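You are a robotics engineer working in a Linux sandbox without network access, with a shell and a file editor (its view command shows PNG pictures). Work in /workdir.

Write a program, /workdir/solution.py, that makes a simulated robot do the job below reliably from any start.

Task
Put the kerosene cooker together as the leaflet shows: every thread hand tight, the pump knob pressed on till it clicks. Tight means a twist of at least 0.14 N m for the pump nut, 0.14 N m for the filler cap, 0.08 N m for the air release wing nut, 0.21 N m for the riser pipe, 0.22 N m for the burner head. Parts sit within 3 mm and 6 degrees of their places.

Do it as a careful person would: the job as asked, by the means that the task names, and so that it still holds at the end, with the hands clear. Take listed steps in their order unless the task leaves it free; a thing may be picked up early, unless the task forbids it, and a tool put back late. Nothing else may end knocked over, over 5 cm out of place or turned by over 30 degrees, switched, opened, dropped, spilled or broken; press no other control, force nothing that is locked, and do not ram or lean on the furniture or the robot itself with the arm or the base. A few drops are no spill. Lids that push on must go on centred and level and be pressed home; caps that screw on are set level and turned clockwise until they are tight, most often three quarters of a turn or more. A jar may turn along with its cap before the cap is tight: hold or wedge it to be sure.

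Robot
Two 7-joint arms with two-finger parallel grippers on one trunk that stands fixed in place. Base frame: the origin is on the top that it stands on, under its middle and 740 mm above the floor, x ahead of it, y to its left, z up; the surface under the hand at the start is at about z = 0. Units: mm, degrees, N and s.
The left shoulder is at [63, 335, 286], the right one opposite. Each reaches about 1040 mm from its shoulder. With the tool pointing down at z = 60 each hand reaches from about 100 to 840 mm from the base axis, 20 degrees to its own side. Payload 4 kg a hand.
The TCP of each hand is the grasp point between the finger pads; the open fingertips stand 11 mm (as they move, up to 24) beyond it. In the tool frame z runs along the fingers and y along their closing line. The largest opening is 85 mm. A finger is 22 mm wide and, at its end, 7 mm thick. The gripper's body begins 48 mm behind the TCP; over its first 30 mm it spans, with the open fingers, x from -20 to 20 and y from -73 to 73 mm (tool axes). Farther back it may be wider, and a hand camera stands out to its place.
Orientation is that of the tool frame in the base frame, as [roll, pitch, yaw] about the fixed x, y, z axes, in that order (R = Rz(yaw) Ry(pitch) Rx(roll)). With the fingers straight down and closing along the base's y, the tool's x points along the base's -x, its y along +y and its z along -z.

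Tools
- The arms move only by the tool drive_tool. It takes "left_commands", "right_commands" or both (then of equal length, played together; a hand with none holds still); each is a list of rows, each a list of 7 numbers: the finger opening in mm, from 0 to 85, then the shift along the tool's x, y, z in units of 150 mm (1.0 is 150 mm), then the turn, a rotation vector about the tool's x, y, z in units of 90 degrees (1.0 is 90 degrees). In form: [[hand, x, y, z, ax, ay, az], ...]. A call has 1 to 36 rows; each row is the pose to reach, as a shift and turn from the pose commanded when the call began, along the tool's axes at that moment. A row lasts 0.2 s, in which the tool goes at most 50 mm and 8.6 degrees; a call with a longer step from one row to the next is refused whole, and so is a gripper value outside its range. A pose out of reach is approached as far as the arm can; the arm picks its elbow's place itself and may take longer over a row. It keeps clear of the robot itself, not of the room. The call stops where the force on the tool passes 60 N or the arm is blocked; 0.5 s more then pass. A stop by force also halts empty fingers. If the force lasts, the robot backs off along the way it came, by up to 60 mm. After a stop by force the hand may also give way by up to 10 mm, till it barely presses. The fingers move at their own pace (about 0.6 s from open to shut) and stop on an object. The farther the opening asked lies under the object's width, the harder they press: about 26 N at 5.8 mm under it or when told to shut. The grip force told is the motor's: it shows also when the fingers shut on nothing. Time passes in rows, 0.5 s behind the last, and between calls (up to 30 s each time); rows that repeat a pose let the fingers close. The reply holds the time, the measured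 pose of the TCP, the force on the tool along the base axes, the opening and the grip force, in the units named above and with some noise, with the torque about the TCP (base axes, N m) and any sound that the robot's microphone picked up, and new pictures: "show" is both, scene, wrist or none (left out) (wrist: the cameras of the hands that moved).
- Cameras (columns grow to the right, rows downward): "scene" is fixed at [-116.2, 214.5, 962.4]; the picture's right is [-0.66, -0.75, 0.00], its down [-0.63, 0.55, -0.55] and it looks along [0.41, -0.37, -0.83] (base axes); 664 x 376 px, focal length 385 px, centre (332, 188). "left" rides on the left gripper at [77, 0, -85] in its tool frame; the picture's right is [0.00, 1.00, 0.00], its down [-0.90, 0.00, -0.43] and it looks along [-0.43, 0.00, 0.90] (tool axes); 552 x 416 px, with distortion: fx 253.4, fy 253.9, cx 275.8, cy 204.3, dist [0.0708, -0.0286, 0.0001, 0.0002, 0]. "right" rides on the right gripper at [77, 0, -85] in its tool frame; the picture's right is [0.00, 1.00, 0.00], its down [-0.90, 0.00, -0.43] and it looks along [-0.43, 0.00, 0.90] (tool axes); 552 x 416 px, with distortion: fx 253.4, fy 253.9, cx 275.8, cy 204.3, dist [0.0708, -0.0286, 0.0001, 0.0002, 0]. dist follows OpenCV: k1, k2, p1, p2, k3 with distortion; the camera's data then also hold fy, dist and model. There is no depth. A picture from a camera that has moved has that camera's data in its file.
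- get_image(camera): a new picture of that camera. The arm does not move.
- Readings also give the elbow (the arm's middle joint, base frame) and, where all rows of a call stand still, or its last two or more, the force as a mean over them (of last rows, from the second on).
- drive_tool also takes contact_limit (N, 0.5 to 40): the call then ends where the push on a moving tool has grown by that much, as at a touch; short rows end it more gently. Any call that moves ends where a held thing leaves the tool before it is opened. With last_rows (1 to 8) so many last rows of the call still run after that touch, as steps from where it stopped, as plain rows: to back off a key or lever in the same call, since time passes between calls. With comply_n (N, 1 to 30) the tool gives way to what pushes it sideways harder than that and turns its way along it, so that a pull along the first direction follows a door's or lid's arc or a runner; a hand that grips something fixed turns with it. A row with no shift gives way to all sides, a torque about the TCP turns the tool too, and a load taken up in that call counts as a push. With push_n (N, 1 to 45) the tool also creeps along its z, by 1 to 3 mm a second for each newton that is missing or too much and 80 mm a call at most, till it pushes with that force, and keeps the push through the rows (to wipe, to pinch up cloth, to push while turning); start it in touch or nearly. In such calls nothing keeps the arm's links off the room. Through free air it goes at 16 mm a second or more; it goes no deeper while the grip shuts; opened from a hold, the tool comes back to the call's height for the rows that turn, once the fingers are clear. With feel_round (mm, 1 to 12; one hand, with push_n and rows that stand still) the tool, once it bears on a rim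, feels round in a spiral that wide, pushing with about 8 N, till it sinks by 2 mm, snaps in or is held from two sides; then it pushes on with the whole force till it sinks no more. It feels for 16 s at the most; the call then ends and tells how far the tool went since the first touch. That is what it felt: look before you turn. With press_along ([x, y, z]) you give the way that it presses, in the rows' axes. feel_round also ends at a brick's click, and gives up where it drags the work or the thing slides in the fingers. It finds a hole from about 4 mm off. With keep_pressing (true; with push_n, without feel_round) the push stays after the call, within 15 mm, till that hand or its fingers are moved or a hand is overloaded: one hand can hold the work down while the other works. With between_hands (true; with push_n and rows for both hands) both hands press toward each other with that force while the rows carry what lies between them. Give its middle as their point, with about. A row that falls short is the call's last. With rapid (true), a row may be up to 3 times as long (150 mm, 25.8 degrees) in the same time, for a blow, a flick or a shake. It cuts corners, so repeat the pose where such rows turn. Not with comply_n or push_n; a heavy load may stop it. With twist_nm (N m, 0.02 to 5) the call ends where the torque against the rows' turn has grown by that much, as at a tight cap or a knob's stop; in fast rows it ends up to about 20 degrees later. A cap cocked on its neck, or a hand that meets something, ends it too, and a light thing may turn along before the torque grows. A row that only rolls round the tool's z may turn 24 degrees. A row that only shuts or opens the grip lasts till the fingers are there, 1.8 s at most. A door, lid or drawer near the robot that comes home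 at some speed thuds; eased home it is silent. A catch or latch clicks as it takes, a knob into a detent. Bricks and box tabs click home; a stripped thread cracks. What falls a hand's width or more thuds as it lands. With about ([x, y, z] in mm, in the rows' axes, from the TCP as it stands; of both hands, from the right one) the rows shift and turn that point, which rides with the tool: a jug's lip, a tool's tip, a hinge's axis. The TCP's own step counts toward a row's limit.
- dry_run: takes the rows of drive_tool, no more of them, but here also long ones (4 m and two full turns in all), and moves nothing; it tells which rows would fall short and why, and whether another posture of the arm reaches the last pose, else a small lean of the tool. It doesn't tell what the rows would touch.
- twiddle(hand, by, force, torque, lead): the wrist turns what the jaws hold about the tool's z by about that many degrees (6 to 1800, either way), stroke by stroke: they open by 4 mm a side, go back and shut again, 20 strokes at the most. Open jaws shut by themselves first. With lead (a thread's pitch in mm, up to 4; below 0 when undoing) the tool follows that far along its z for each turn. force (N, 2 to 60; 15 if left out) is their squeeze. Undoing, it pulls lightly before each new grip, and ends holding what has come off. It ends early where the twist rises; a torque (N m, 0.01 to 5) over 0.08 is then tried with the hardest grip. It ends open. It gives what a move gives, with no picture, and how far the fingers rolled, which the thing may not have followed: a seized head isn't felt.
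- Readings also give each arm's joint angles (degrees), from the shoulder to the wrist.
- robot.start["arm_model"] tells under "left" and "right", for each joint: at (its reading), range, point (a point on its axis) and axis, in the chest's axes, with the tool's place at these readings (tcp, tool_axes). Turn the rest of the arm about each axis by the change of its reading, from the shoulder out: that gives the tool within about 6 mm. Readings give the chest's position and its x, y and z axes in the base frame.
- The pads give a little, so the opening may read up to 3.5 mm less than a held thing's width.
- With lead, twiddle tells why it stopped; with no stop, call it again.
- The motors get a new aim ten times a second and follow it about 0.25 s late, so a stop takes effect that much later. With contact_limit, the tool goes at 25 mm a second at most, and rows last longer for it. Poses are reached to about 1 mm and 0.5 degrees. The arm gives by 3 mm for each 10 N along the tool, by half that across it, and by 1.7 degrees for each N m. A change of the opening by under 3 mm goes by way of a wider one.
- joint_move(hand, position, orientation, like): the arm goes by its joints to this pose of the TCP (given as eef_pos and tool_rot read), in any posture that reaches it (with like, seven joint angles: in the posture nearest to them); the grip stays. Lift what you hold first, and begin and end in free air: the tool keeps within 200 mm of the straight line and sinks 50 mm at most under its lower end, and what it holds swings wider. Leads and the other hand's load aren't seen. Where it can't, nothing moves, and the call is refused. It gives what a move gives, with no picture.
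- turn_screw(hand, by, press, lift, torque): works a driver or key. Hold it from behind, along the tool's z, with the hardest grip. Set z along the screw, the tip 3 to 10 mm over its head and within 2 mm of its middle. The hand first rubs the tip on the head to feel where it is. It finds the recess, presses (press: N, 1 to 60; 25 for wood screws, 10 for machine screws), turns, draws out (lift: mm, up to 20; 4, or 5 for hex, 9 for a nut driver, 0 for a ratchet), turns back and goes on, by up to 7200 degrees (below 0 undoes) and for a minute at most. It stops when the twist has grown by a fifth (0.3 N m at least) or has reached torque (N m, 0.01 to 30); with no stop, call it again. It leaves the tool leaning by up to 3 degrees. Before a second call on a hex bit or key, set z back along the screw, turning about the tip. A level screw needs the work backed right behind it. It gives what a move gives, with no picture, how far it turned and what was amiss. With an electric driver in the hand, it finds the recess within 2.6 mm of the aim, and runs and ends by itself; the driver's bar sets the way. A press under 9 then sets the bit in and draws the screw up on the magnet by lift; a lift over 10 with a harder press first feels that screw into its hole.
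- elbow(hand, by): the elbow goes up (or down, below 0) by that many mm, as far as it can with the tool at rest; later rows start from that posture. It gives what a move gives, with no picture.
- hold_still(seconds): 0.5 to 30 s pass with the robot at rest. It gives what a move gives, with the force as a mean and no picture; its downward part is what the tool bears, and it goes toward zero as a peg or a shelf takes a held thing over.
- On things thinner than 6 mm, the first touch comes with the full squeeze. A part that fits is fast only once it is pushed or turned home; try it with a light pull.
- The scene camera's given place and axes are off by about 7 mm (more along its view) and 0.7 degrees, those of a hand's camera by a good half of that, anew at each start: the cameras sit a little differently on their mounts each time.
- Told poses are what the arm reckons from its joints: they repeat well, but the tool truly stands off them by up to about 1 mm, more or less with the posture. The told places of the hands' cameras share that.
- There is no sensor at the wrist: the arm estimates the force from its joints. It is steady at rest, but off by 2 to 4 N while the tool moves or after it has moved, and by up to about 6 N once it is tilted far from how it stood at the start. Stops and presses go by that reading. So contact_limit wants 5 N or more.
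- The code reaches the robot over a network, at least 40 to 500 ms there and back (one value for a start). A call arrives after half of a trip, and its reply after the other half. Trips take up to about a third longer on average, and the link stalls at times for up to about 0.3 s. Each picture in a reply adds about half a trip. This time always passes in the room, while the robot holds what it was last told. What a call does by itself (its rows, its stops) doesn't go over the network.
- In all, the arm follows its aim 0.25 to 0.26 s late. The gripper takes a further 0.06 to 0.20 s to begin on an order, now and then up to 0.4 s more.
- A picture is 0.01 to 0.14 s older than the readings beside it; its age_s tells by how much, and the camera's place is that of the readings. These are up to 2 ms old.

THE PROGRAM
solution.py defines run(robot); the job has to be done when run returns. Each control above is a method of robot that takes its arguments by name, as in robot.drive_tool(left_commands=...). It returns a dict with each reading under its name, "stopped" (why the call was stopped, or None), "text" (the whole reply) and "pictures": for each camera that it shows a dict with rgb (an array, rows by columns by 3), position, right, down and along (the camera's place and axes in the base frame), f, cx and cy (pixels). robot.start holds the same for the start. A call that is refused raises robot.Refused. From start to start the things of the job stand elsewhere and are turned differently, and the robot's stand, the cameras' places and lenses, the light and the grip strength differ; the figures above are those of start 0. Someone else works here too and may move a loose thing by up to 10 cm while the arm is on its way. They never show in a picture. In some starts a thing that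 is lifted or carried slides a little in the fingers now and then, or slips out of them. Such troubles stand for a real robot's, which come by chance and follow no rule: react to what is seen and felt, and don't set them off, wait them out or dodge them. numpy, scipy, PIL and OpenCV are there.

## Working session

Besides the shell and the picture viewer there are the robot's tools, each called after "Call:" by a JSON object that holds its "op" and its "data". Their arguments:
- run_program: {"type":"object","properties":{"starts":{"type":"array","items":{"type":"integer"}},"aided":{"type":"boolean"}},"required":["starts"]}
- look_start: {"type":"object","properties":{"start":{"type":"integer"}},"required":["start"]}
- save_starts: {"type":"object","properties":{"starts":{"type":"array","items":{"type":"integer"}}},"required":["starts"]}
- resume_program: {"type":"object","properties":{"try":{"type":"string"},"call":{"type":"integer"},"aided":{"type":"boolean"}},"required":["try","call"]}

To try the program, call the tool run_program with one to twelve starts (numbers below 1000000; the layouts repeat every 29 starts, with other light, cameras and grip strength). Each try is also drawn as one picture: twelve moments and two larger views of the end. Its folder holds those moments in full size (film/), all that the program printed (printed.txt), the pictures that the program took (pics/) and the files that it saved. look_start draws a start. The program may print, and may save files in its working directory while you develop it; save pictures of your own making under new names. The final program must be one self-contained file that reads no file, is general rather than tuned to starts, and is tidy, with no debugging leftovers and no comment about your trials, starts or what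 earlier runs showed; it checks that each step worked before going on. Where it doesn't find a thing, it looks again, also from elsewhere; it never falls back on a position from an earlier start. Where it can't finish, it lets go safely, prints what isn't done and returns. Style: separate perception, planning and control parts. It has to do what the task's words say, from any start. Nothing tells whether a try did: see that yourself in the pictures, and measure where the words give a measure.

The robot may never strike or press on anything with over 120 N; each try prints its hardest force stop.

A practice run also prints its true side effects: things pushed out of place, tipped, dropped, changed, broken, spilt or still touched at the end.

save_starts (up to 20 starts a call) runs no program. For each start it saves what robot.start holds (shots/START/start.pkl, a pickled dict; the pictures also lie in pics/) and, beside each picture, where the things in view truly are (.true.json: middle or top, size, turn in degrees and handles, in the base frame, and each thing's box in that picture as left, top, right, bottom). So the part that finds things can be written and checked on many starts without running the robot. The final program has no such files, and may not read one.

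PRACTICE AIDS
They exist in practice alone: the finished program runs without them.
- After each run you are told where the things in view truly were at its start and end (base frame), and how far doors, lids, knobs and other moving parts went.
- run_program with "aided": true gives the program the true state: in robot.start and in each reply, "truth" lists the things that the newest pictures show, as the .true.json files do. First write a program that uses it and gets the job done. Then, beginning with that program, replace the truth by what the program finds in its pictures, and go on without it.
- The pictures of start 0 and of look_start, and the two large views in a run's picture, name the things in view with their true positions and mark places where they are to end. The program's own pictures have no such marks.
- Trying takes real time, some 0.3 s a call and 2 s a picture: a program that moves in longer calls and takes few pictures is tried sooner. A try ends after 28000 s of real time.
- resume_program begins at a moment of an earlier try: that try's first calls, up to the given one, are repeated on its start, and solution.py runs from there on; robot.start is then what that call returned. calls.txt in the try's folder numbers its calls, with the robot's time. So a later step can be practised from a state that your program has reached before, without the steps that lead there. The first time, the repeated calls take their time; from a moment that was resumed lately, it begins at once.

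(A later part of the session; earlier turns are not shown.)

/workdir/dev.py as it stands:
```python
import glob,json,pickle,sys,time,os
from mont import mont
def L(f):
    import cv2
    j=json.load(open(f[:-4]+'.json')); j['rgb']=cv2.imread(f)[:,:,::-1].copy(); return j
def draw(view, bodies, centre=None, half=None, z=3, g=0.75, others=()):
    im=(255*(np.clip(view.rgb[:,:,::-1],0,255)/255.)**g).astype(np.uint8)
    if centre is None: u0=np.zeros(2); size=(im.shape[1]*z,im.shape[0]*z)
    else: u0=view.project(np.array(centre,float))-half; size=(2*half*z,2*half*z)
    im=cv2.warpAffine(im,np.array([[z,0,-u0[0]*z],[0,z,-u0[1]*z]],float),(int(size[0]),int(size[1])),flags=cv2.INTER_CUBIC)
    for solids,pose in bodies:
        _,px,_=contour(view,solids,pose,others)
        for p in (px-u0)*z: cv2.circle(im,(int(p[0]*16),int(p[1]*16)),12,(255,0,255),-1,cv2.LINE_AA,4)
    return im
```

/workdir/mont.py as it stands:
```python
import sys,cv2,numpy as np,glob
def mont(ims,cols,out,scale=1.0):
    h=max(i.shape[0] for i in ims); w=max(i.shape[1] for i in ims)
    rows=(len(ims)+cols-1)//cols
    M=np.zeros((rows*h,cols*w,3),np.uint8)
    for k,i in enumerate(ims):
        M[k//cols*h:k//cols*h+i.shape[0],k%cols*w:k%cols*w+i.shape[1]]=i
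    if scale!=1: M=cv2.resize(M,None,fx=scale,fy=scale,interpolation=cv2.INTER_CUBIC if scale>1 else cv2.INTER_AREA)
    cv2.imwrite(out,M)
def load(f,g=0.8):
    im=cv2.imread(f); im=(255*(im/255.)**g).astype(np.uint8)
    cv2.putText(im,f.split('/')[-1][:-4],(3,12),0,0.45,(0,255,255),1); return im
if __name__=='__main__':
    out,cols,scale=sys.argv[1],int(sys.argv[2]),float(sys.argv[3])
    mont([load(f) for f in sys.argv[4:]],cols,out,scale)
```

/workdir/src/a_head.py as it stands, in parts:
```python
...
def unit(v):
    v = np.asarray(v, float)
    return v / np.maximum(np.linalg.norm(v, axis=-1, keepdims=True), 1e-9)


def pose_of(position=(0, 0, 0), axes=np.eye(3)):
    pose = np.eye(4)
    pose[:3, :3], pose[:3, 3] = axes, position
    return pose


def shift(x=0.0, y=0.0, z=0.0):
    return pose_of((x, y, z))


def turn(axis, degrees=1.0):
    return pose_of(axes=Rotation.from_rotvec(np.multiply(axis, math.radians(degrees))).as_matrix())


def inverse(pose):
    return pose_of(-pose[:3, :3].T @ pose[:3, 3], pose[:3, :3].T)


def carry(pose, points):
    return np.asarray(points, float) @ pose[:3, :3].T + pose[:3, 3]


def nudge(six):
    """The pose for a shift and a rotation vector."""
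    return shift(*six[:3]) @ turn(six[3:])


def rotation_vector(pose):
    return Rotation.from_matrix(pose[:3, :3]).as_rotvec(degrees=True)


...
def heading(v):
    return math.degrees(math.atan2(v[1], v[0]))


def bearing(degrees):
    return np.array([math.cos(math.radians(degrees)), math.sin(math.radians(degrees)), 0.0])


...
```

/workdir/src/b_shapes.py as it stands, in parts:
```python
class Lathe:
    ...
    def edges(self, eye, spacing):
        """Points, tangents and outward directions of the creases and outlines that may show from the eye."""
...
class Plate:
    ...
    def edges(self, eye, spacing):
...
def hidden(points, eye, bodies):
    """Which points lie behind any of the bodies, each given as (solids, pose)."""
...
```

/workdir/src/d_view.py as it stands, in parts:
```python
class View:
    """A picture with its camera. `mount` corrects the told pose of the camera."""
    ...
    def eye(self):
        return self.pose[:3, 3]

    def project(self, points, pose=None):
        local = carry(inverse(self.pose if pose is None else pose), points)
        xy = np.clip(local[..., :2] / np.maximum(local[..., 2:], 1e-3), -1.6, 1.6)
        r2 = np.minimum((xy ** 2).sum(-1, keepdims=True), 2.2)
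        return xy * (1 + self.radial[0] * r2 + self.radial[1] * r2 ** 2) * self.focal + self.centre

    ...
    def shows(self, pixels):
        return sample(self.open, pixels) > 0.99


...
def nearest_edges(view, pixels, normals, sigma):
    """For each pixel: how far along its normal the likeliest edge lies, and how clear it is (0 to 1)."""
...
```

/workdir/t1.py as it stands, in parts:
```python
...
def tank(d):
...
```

View /workdir/tmp/a.png

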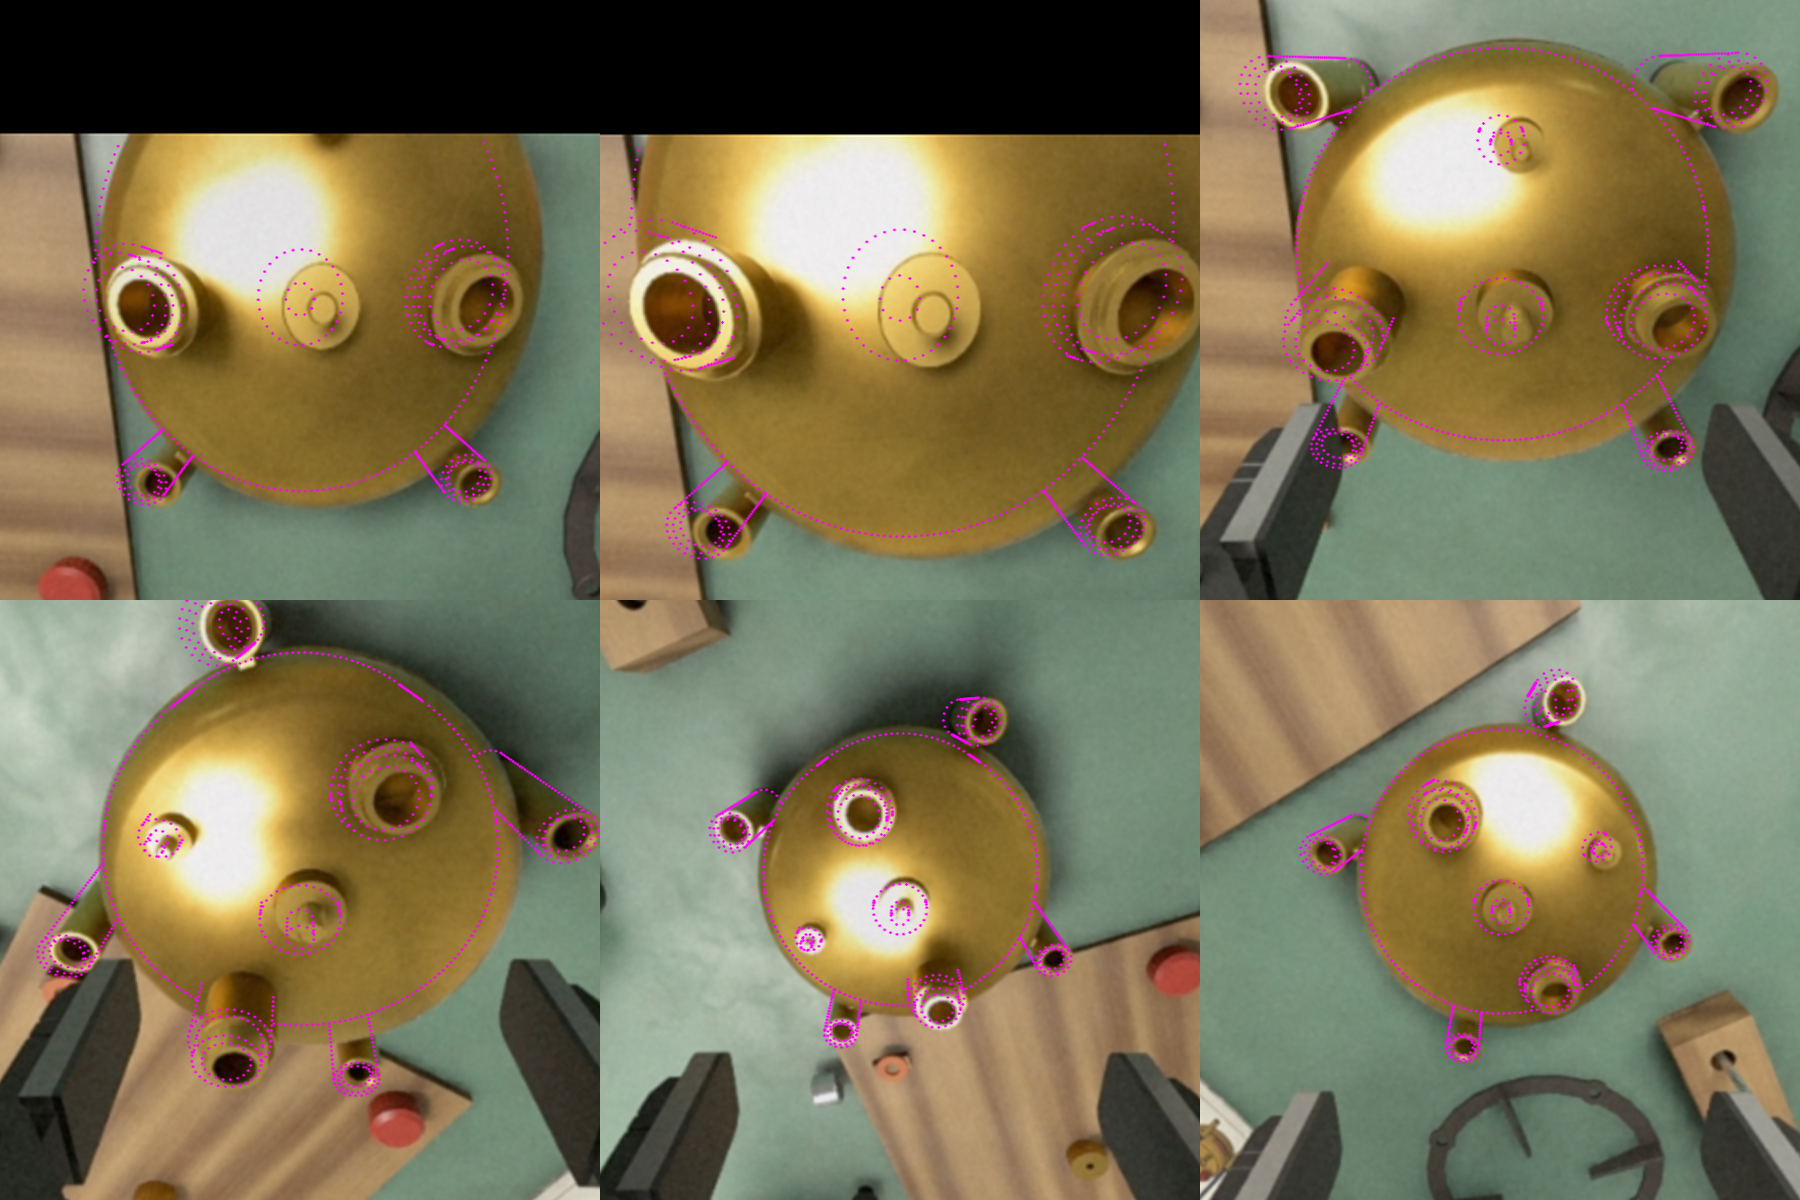

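```bash
cd /workdir && cat > t2.py <<'E'
exec(open('t1.py').read().split("if __name__")[0])
from scipy.optimize import least_squares
V=[View(L(f'runs/005_start17/pics/{n}_left.png')) for n in ['006','010','015','020','023','032']]
m0=nudge([1.65688613,0.10222546,1.20529794,0.33464946,-1.3578794,1.48825583])
C=[dict(p=(143,307),f=(488,302),t=(322,308),pm=(157,483),pp=(478,484)),
dict(p=(81,307),f=(561,305),t=(332,314),pm=(121,533),pp=(526,531)),
dict(p=(135,354),f=(479,322),t=(313,326),a=(322,152),mm=(97,94),mp=(544,98),pp=(472,447),pm=(149,444)),
dict(p=(233,466),f=(397,195),t=(315,320),a=(164,247),mp=(233,26),mm=(73,350),pm=(358,472),pp=(571,235)),
dict(p=(341,410),f=(263,215),pp=(386,120),mp=(135,230),mm=(241,431),pm=(454,360)),
dict(p=(246,221),f=(354,393),mp=(473,343),mm=(363,101),pm=(127,254),pp=(264,446))]
obs=[]
for w,c in zip(V,C):
    w.mount=m0; u0=w.project(np.array([321.,0,80]))-150
    for k,p in c.items(): obs.append((w,k,u0+np.array(p)/2))
names=['p','f','t','a','pp','pm','mp','mm']
P0=np.array([(321,-52,113),(321,52,97),(321,0,104),(266,0,93),(388,67,80),(388,-67,80),(254,67,80),(254,-67,80)],float)
def res(x):
    P=dict(zip(names,x[6:].reshape(-1,3)))
    return np.r_[np.concatenate([w.project(P[k],w.told@nudge(x[:6]))-u for w,k,u in obs]),x[:3]/8,x[3:6]/.8,(P['p'][2]-113)*2]
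r=least_squares(res,np.r_[np.zeros(6),P0.ravel()])
np.set_printoptions(precision=2,suppress=True)
print(r.x[:6],np.std(r.fun)); print(r.x[6:].reshape(-1,3)-[321,0,0])
E
python3 t2.py
```

```text
[-7.05 -3.03  0.48 -0.1   0.2  -0.45] 0.6002218923839128
[[  0.24 -52.99 113.  ]
 [ -1.1   54.93  94.5 ]
 [  1.17   0.94  91.87]
 [-55.54   1.45  92.87]
 [ 68.16  69.57  73.8 ]
 [ 68.32 -66.8   75.  ]
 [-68.36  68.78  74.85]
 [-67.82 -67.03  75.43]]
```

```bash
cd /workdir && cat >> dev.py <<'E'
def fit_dims(scene, D, slack, sigmas=(3,2,2,1.5,1.2,1,.8,.8,.8), spacing=2.0):
    """scene(dict)-> list of (view,mount,solids,pose,others); slack: dict of free keys"""
    keys=list(slack); x0=np.array([D[k] for k in keys],float); s=np.array([slack[k] for k in keys],float); x=x0+1e-3*np.random.RandomState(0).rand(len(keys))
    def ev(x,steps=None):
        out=[];st=[]
        for i,(view,mount,solids,pose,others) in enumerate(scene({**D,**dict(zip(keys,x))})):
            view.mount=mount; eye=carry(inverse(pose),view.eye)
            step=spacing*np.linalg.norm(eye)/view.focal[0] if steps is None else steps[i]; st.append(step)
            p,t,o=map(np.concatenate,zip(*(q.edges(eye,step) for q in solids)))
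            out.append((view,solids,pose,others,p,t,o,view.project(carry(pose,p))))
        return out,st
    for sg in sigmas:
        base,st=ev(x); K=[];N=[];M=[];Cl=[]
        for view,solids,pose,others,p,t,o,px in base:
            keep=view.shows(px)&~hidden(carry(pose,p+.25*o),view.eye,[(solids,pose),*others])
            n=unit(view.project(carry(pose,p+.1*t))-px)[:,::-1]*[1,-1]
            off,cl=nearest_edges(view,px[keep],n[keep],sg); K.append(keep);N.append(n[keep]);M.append(-off);Cl.append(cl)
        miss=np.concatenate(M); cl=np.concatenate(Cl); J=[]
        for e in np.eye(len(x)):
            o2,_=ev(x+1e-7*e,st)
            J.append(np.concatenate([((b[7][k]-a[7][k])*n).sum(1)/1e-7 if len(a[7])==len(b[7]) else np.zeros(k.sum()) for a,b,k,n in zip(base,o2,K,N)]))
        J=np.array(J).T
        for _ in range(4):
            w=cl/(1+(miss/(.6*sg))**2)**2
            H=J.T@(w[:,None]*J)+np.diag(s**-2.); d=-np.linalg.solve(H,J.T@(w*miss)+(x-x0)/s**2); x=x+d; miss=miss+J@d
    print('support',np.mean(cl*np.exp(-.5*(miss/.8)**2)))
    print({k:round(float(v),2) for k,v in zip(keys,x)})
    return {**D,**dict(zip(keys,x))}
E
cat > t2.py <<'E'
exec(open('t1.py').read().split("if __name__")[0])
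V=[View(L(f'runs/005_start17/pics/{n}_left.png')) for n in ['006','010','015','020','032','061']]
D=dict(sr=96.0,so=10,sm=8,si=6.5,sz=75, pr=54,pz=113,po=12,pi=8.5,pso=14,psz=104, fr=54,fz=94.5,fo=13.5,fi=9.5,fso=16,fsz=85, bo=13,bz=85,to=4,tz=93, ar=55,ao=7,az=84,ato=3,atz=92, R=84, Rz=50,
 x=321,y=1,yaw=-90.4,m0=-7,m1=-3,m2=.5,m3=-.1,m4=.2,m5=-.45)
def sc(d):
    S=tank(d); T=shift(d['x'],d['y'])@turn(Z,d['yaw']); m=nudge([d[f'm{i}'] for i in range(6)])
    return [(w,m,S,T,()) for w in V]
sl={k:2 for k in D}; sl['pz']=.2
D=fit_dims(sc,D,sl)
mont([draw(w,[(S,T)],(321,0,70),150,2) for w,m,S,T,_ in sc(D)],3,'tmp/a.png')
E
python3 t2.py
```

```text
support 0.6171529262876017
{'sr': 96.99, 'so': 9.52, 'sm': 7.62, 'si': 5.95, 'sz': 74.64, 'pr': 54.02, 'pz': 112.89, 'po': 10.53, 'pi': 7.6, 'pso': 14.38, 'psz': 102.91, 'fr': 53.98, 'fz': 94.76, 'fo': 11.6, 'fi': 8.77, 'fso': 15.62, 'fsz': 84.53, 'bo': 13.02, 'bz': 85.4, 'to': 4.03, 'tz': 93.49, 'ar': 56.0, 'ao': 7.52, 'az': 85.14, 'ato': 3.01, 'atz': 92.39, 'R': 84.73, 'Rz': 58.75, 'x': 320.81, 'y': 1.13, 'yaw': -90.05, 'm0': -6.59, 'm1': -4.16, 'm2': -0.41, 'm3': -0.17, 'm4': 0.01, 'm5': -0.08}
```

View /workdir/tmp/a.png

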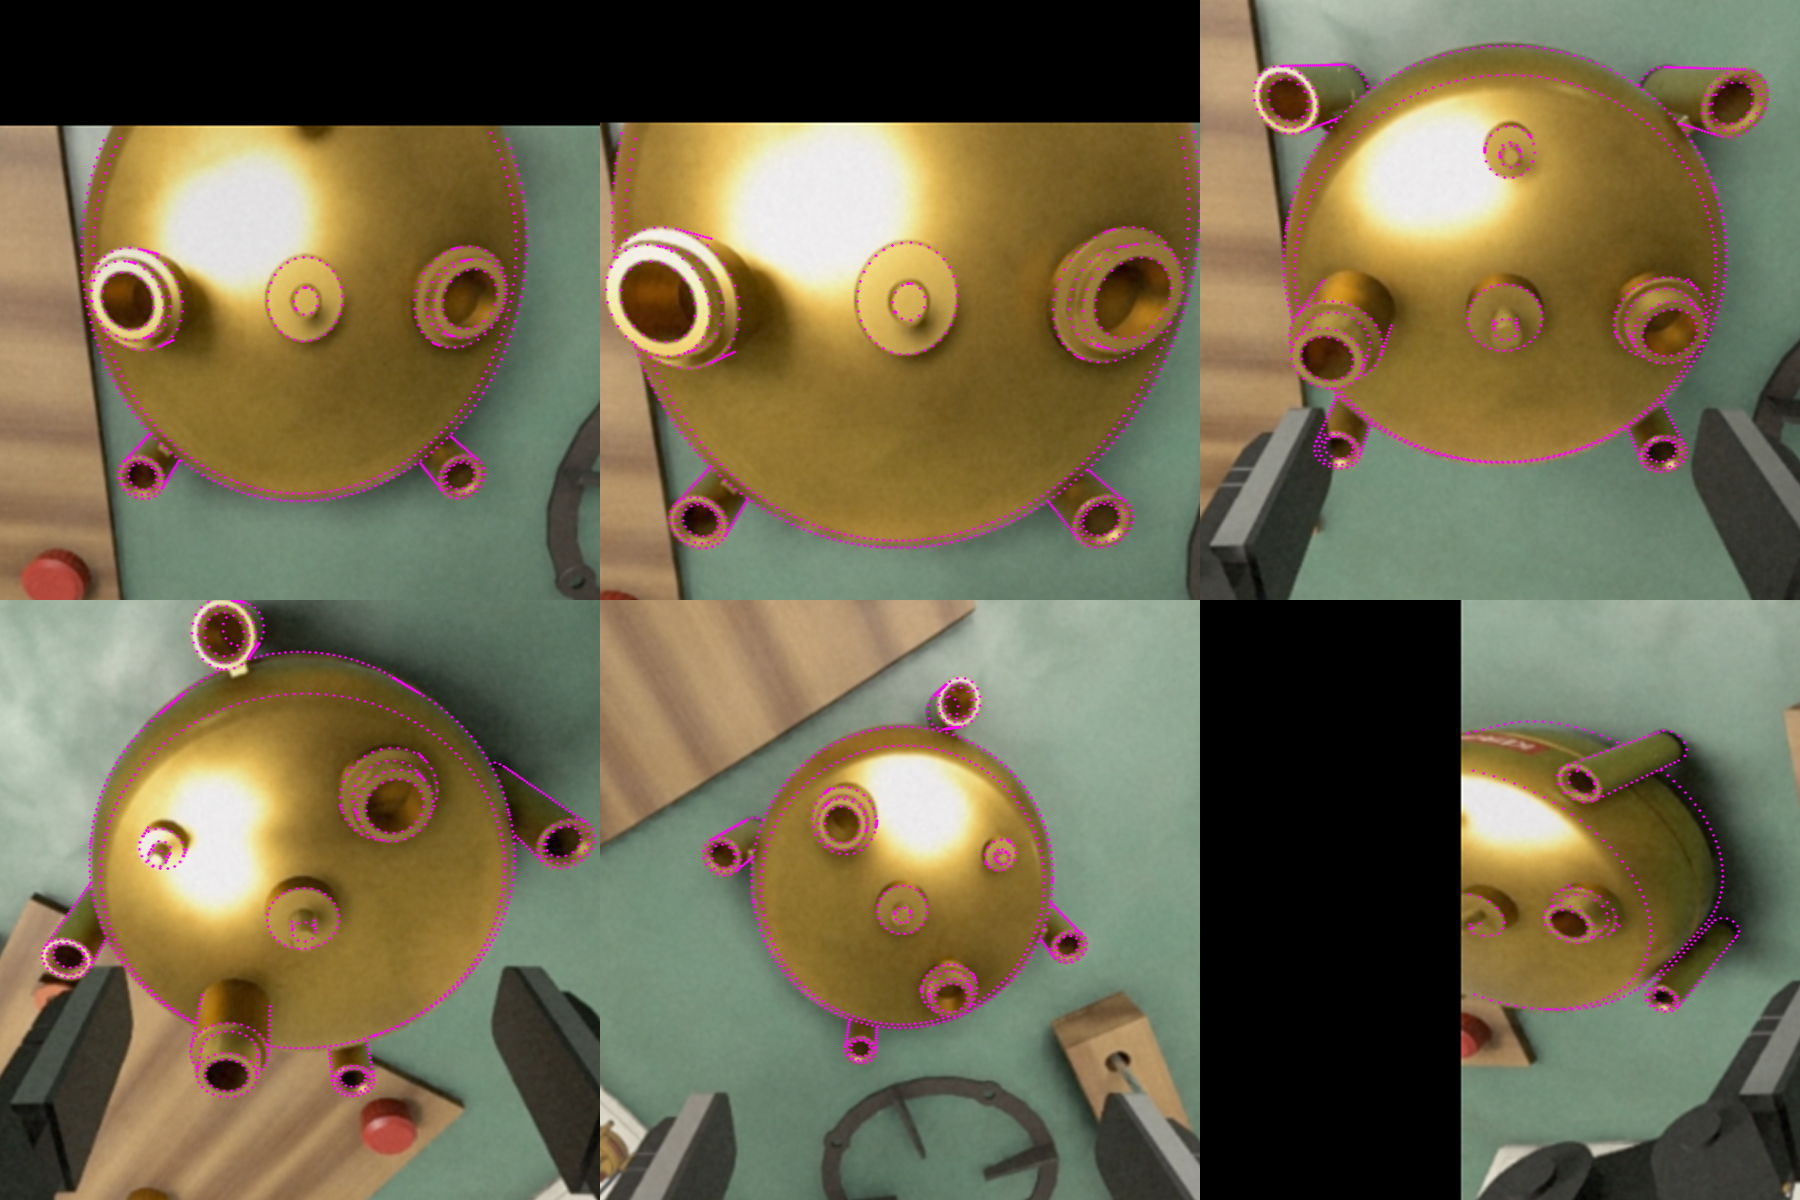

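```bash
cd /workdir && cat > src/f_kin.py <<'E'
class Linkage:
    """The kinematics of one arm: a shoulder, an elbow and a wrist, with the elbow kept on top."""

    MARGINS = np.array([5, 5, 5, 5, 8, 4, 8])

    def __init__(self, model, chest):
        points, axes = np.array(model["point"]) + chest, unit(model["axis"])
        tool = pose_of(np.array(model["tcp"]) + chest, Rotation.from_matrix(np.array(model["tool_axes"]).T).as_matrix())
        self.shoulder = np.array([*points[0, :2], points[1, 2]])
        self.upper, self.fore = np.linalg.norm(points[3] - points[1]), np.linalg.norm(points[5] - points[3])
        self.hand = np.linalg.norm(tool[:3, 3] - points[5])
        self.low, self.high = np.array(model["range"]).T + np.outer([1, -1], self.MARGINS)
        self.signs, reached = np.zeros(7), np.eye(4)
        for k, (axis, angle) in enumerate(zip(axes, model["at"])):
            own = Y if k % 2 else Z
            self.signs[k] = np.sign(axis @ reached[:3, :3] @ own)
            reached = reached @ turn(own, self.signs[k] * angle)
        self.flange = reached[:3, :3].T @ tool[:3, :3]

    def solve(self, pose):
        """The joint angles for a pose of the tool, or None."""
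        reach = pose[:3, 3] - self.hand * pose[:3, 2] - self.shoulder
        span, out = np.linalg.norm(reach), math.hypot(reach[0], reach[1])
        bend = (span ** 2 - self.upper ** 2 - self.fore ** 2) / (2 * self.upper * self.fore)
        if abs(bend) > 0.97 or out < 90:
            return None
        bend, swing = math.acos(bend), math.atan2(reach[1], reach[0])
        lean = math.atan2(out, reach[2]) - math.atan2(self.fore * math.sin(bend), self.upper + self.fore * math.cos(bend))
        (c, s), (cp, sp) = (math.cos(swing), math.sin(swing)), (math.cos(lean + bend), math.sin(lean + bend))
        rest = np.array([[c * cp, s * cp, -sp], [-s, c, 0], [c * sp, s * sp, cp]]) @ pose[:3, :3] @ self.flange.T
        side = 1 if rest[0, 2] > -0.3 * abs(rest[1, 2]) else -1
        joints = self.signs * np.degrees([
            swing, lean, 0, bend, math.atan2(side * rest[1, 2], side * rest[0, 2]),
            side * math.acos(np.clip(rest[2, 2], -1, 1)), math.atan2(side * rest[2, 1], -side * rest[2, 0])])
        return joints if (joints >= self.low).all() and (joints <= self.high).all() else None

    def bones(self, joints):
        """The shoulder, elbow and wrist, and the pose of the tool."""
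        reached, points = pose_of(self.shoulder), []
        for k, (angle, length) in enumerate(zip(self.signs * joints, (0, self.upper, 0, self.fore, 0, self.hand, 0))):
            reached = reached @ turn(Y if k % 2 else Z, angle) @ shift(z=length)
            points.append(reached[:3, 3])
        return np.array(points[0:5:2]), reached @ pose_of(axes=self.flange)


E
cat > base1.py <<'E'
DOWN = turn(Y, 180)
def hand_at(p, cam_bearing): return shift(*p) @ turn(Z, cam_bearing + 180) @ DOWN
def ext(w): return 24.3 - 57.15 * (1 - math.cos(math.asin((w / 2 - 5) / 57.15)))
class A:
    def __init__(s, robot, h):
        s.r = robot; s.h = h; s.k = Linkage(robot.start['arm_model'][h], np.array(robot.start['chest position'])); s.read(robot.start); s.grip = 85.; s.cmd = s.pose
    def read(s, o):
        s.o = o; h = s.h
        s.pose = pose_of(o[h + '_eef_pos'], Rotation.from_euler('xyz', o[h + '_tool_rot'], degrees=True).as_matrix()); s.q = np.array(o[h + '_joint angles'])
        return o
    def say(s, tag=''):
        o, h = s.o, s.h
        e = inverse(s.cmd) @ s.pose
        print(tag, o['time_s'], h[0], o[h+'_eef_pos'], 'err', e[:3,3].round(1), rotation_vector(e).round(1), 'w', o[h+'_width'], o[h+'_gripper_force'], 'F', o[h+'_ft_force'], o[h+'_wrist_torque'], s.q.round().astype(int), o['stopped'] or '', {k: v for k, v in o.items() if not k.startswith(('left', 'right', 'chest', 'time_s', 'text', 'pictures', 'truth', 'stopped'))} or '')
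    def jm(s, T):
        q = s.k.solve(T)
        if q is None: print('no ik'); return None
        try: s.read(s.r.joint_move(hand=s.h, position=T[:3,3].tolist(), orientation=Rotation.from_matrix(T[:3,:3]).as_euler('xyz', degrees=True).tolist(), like=q.tolist()))
        except s.r.Refused as e: print('refused', e); return None
        s.cmd = T; return s.o
    def rows(s, poses, grip=None, **kw):
        if grip is not None: s.grip = grip
        b = inverse(s.cmd); rows = []; prev = np.zeros(3)
        for P in poses:
            rv = rotation_vector(b @ P); n = np.linalg.norm(rv)
            if n > 1e-6: rv = min((rv * (1 + 360 * k / n) for k in (-2, -1, 0, 1, 2)), key=lambda v: np.linalg.norm(v - prev))
            prev = rv
            rows.append([float(v) for v in (s.grip, *((b @ P)[:3,3] / 150), *(rv / 90))])
        o = s.read(s.r.drive_tool(**{s.h + '_commands': rows}, **kw))
        s.cmd = s.pose if o['stopped'] or 'push_n' in kw else poses[-1]
        return o
    def line(s, T, step=45, hold=0, **kw):
        d = inverse(s.cmd) @ T; rv = rotation_vector(d)
        n = max(1, math.ceil(np.linalg.norm(d[:3,3]) / step), math.ceil(np.linalg.norm(rv) / 8))
        return s.rows([s.cmd @ nudge(np.r_[d[:3,3], rv] * k / n) for k in range(1, n + 1)] + [T] * hold, **kw)
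    def roll(s, deg, step=24, **kw):
        n = math.ceil(abs(deg) / step)
        return s.rows([s.cmd @ turn(Z, deg * k / n) for k in range(1, n + 1)], **kw)
E
cat > e4.py <<'E'
def run(robot):
    import time
    t0 = time.time()
    arms = {h: A(robot, h) for h in ('left', 'right')}
    c = np.array([t for t in robot.start['truth'] if t['name'] == 'cooker tank'][0]['centre'])
    for h, a in arms.items():
        sg = 1 if h == 'left' else -1
        a.jm(hand_at(a.k.shoulder * [1,1,0] + 330 * bearing(30 * sg) + [0,0,330], 30 * sg)); a.say('park')
    for h, a in arms.items():
        park = a.cmd
        az = heading(c - a.k.shoulder)
        if a.jm(hand_at([*c[:2], 300], az + 135)) is None: continue
        a.say('over')
        a.line(hand_at([*c[:2], 165], az + 135), hold=1, show='wrist'); a.say('low')
        for g in (85, 45, 12):
            a.roll(90, grip=g, step=23); a.say('roll')
            a.rows([a.cmd], show='wrist'); a.say('still')
        a.line(a.cmd @ shift(z=-135), grip=85); a.say('up')
        a.jm(park); a.say('park')
    print('real', time.time() - t0, t0)
E
cat src/a_head.py src/f_kin.py base1.py e4.py > solution.py
```

```text
(no output)
```

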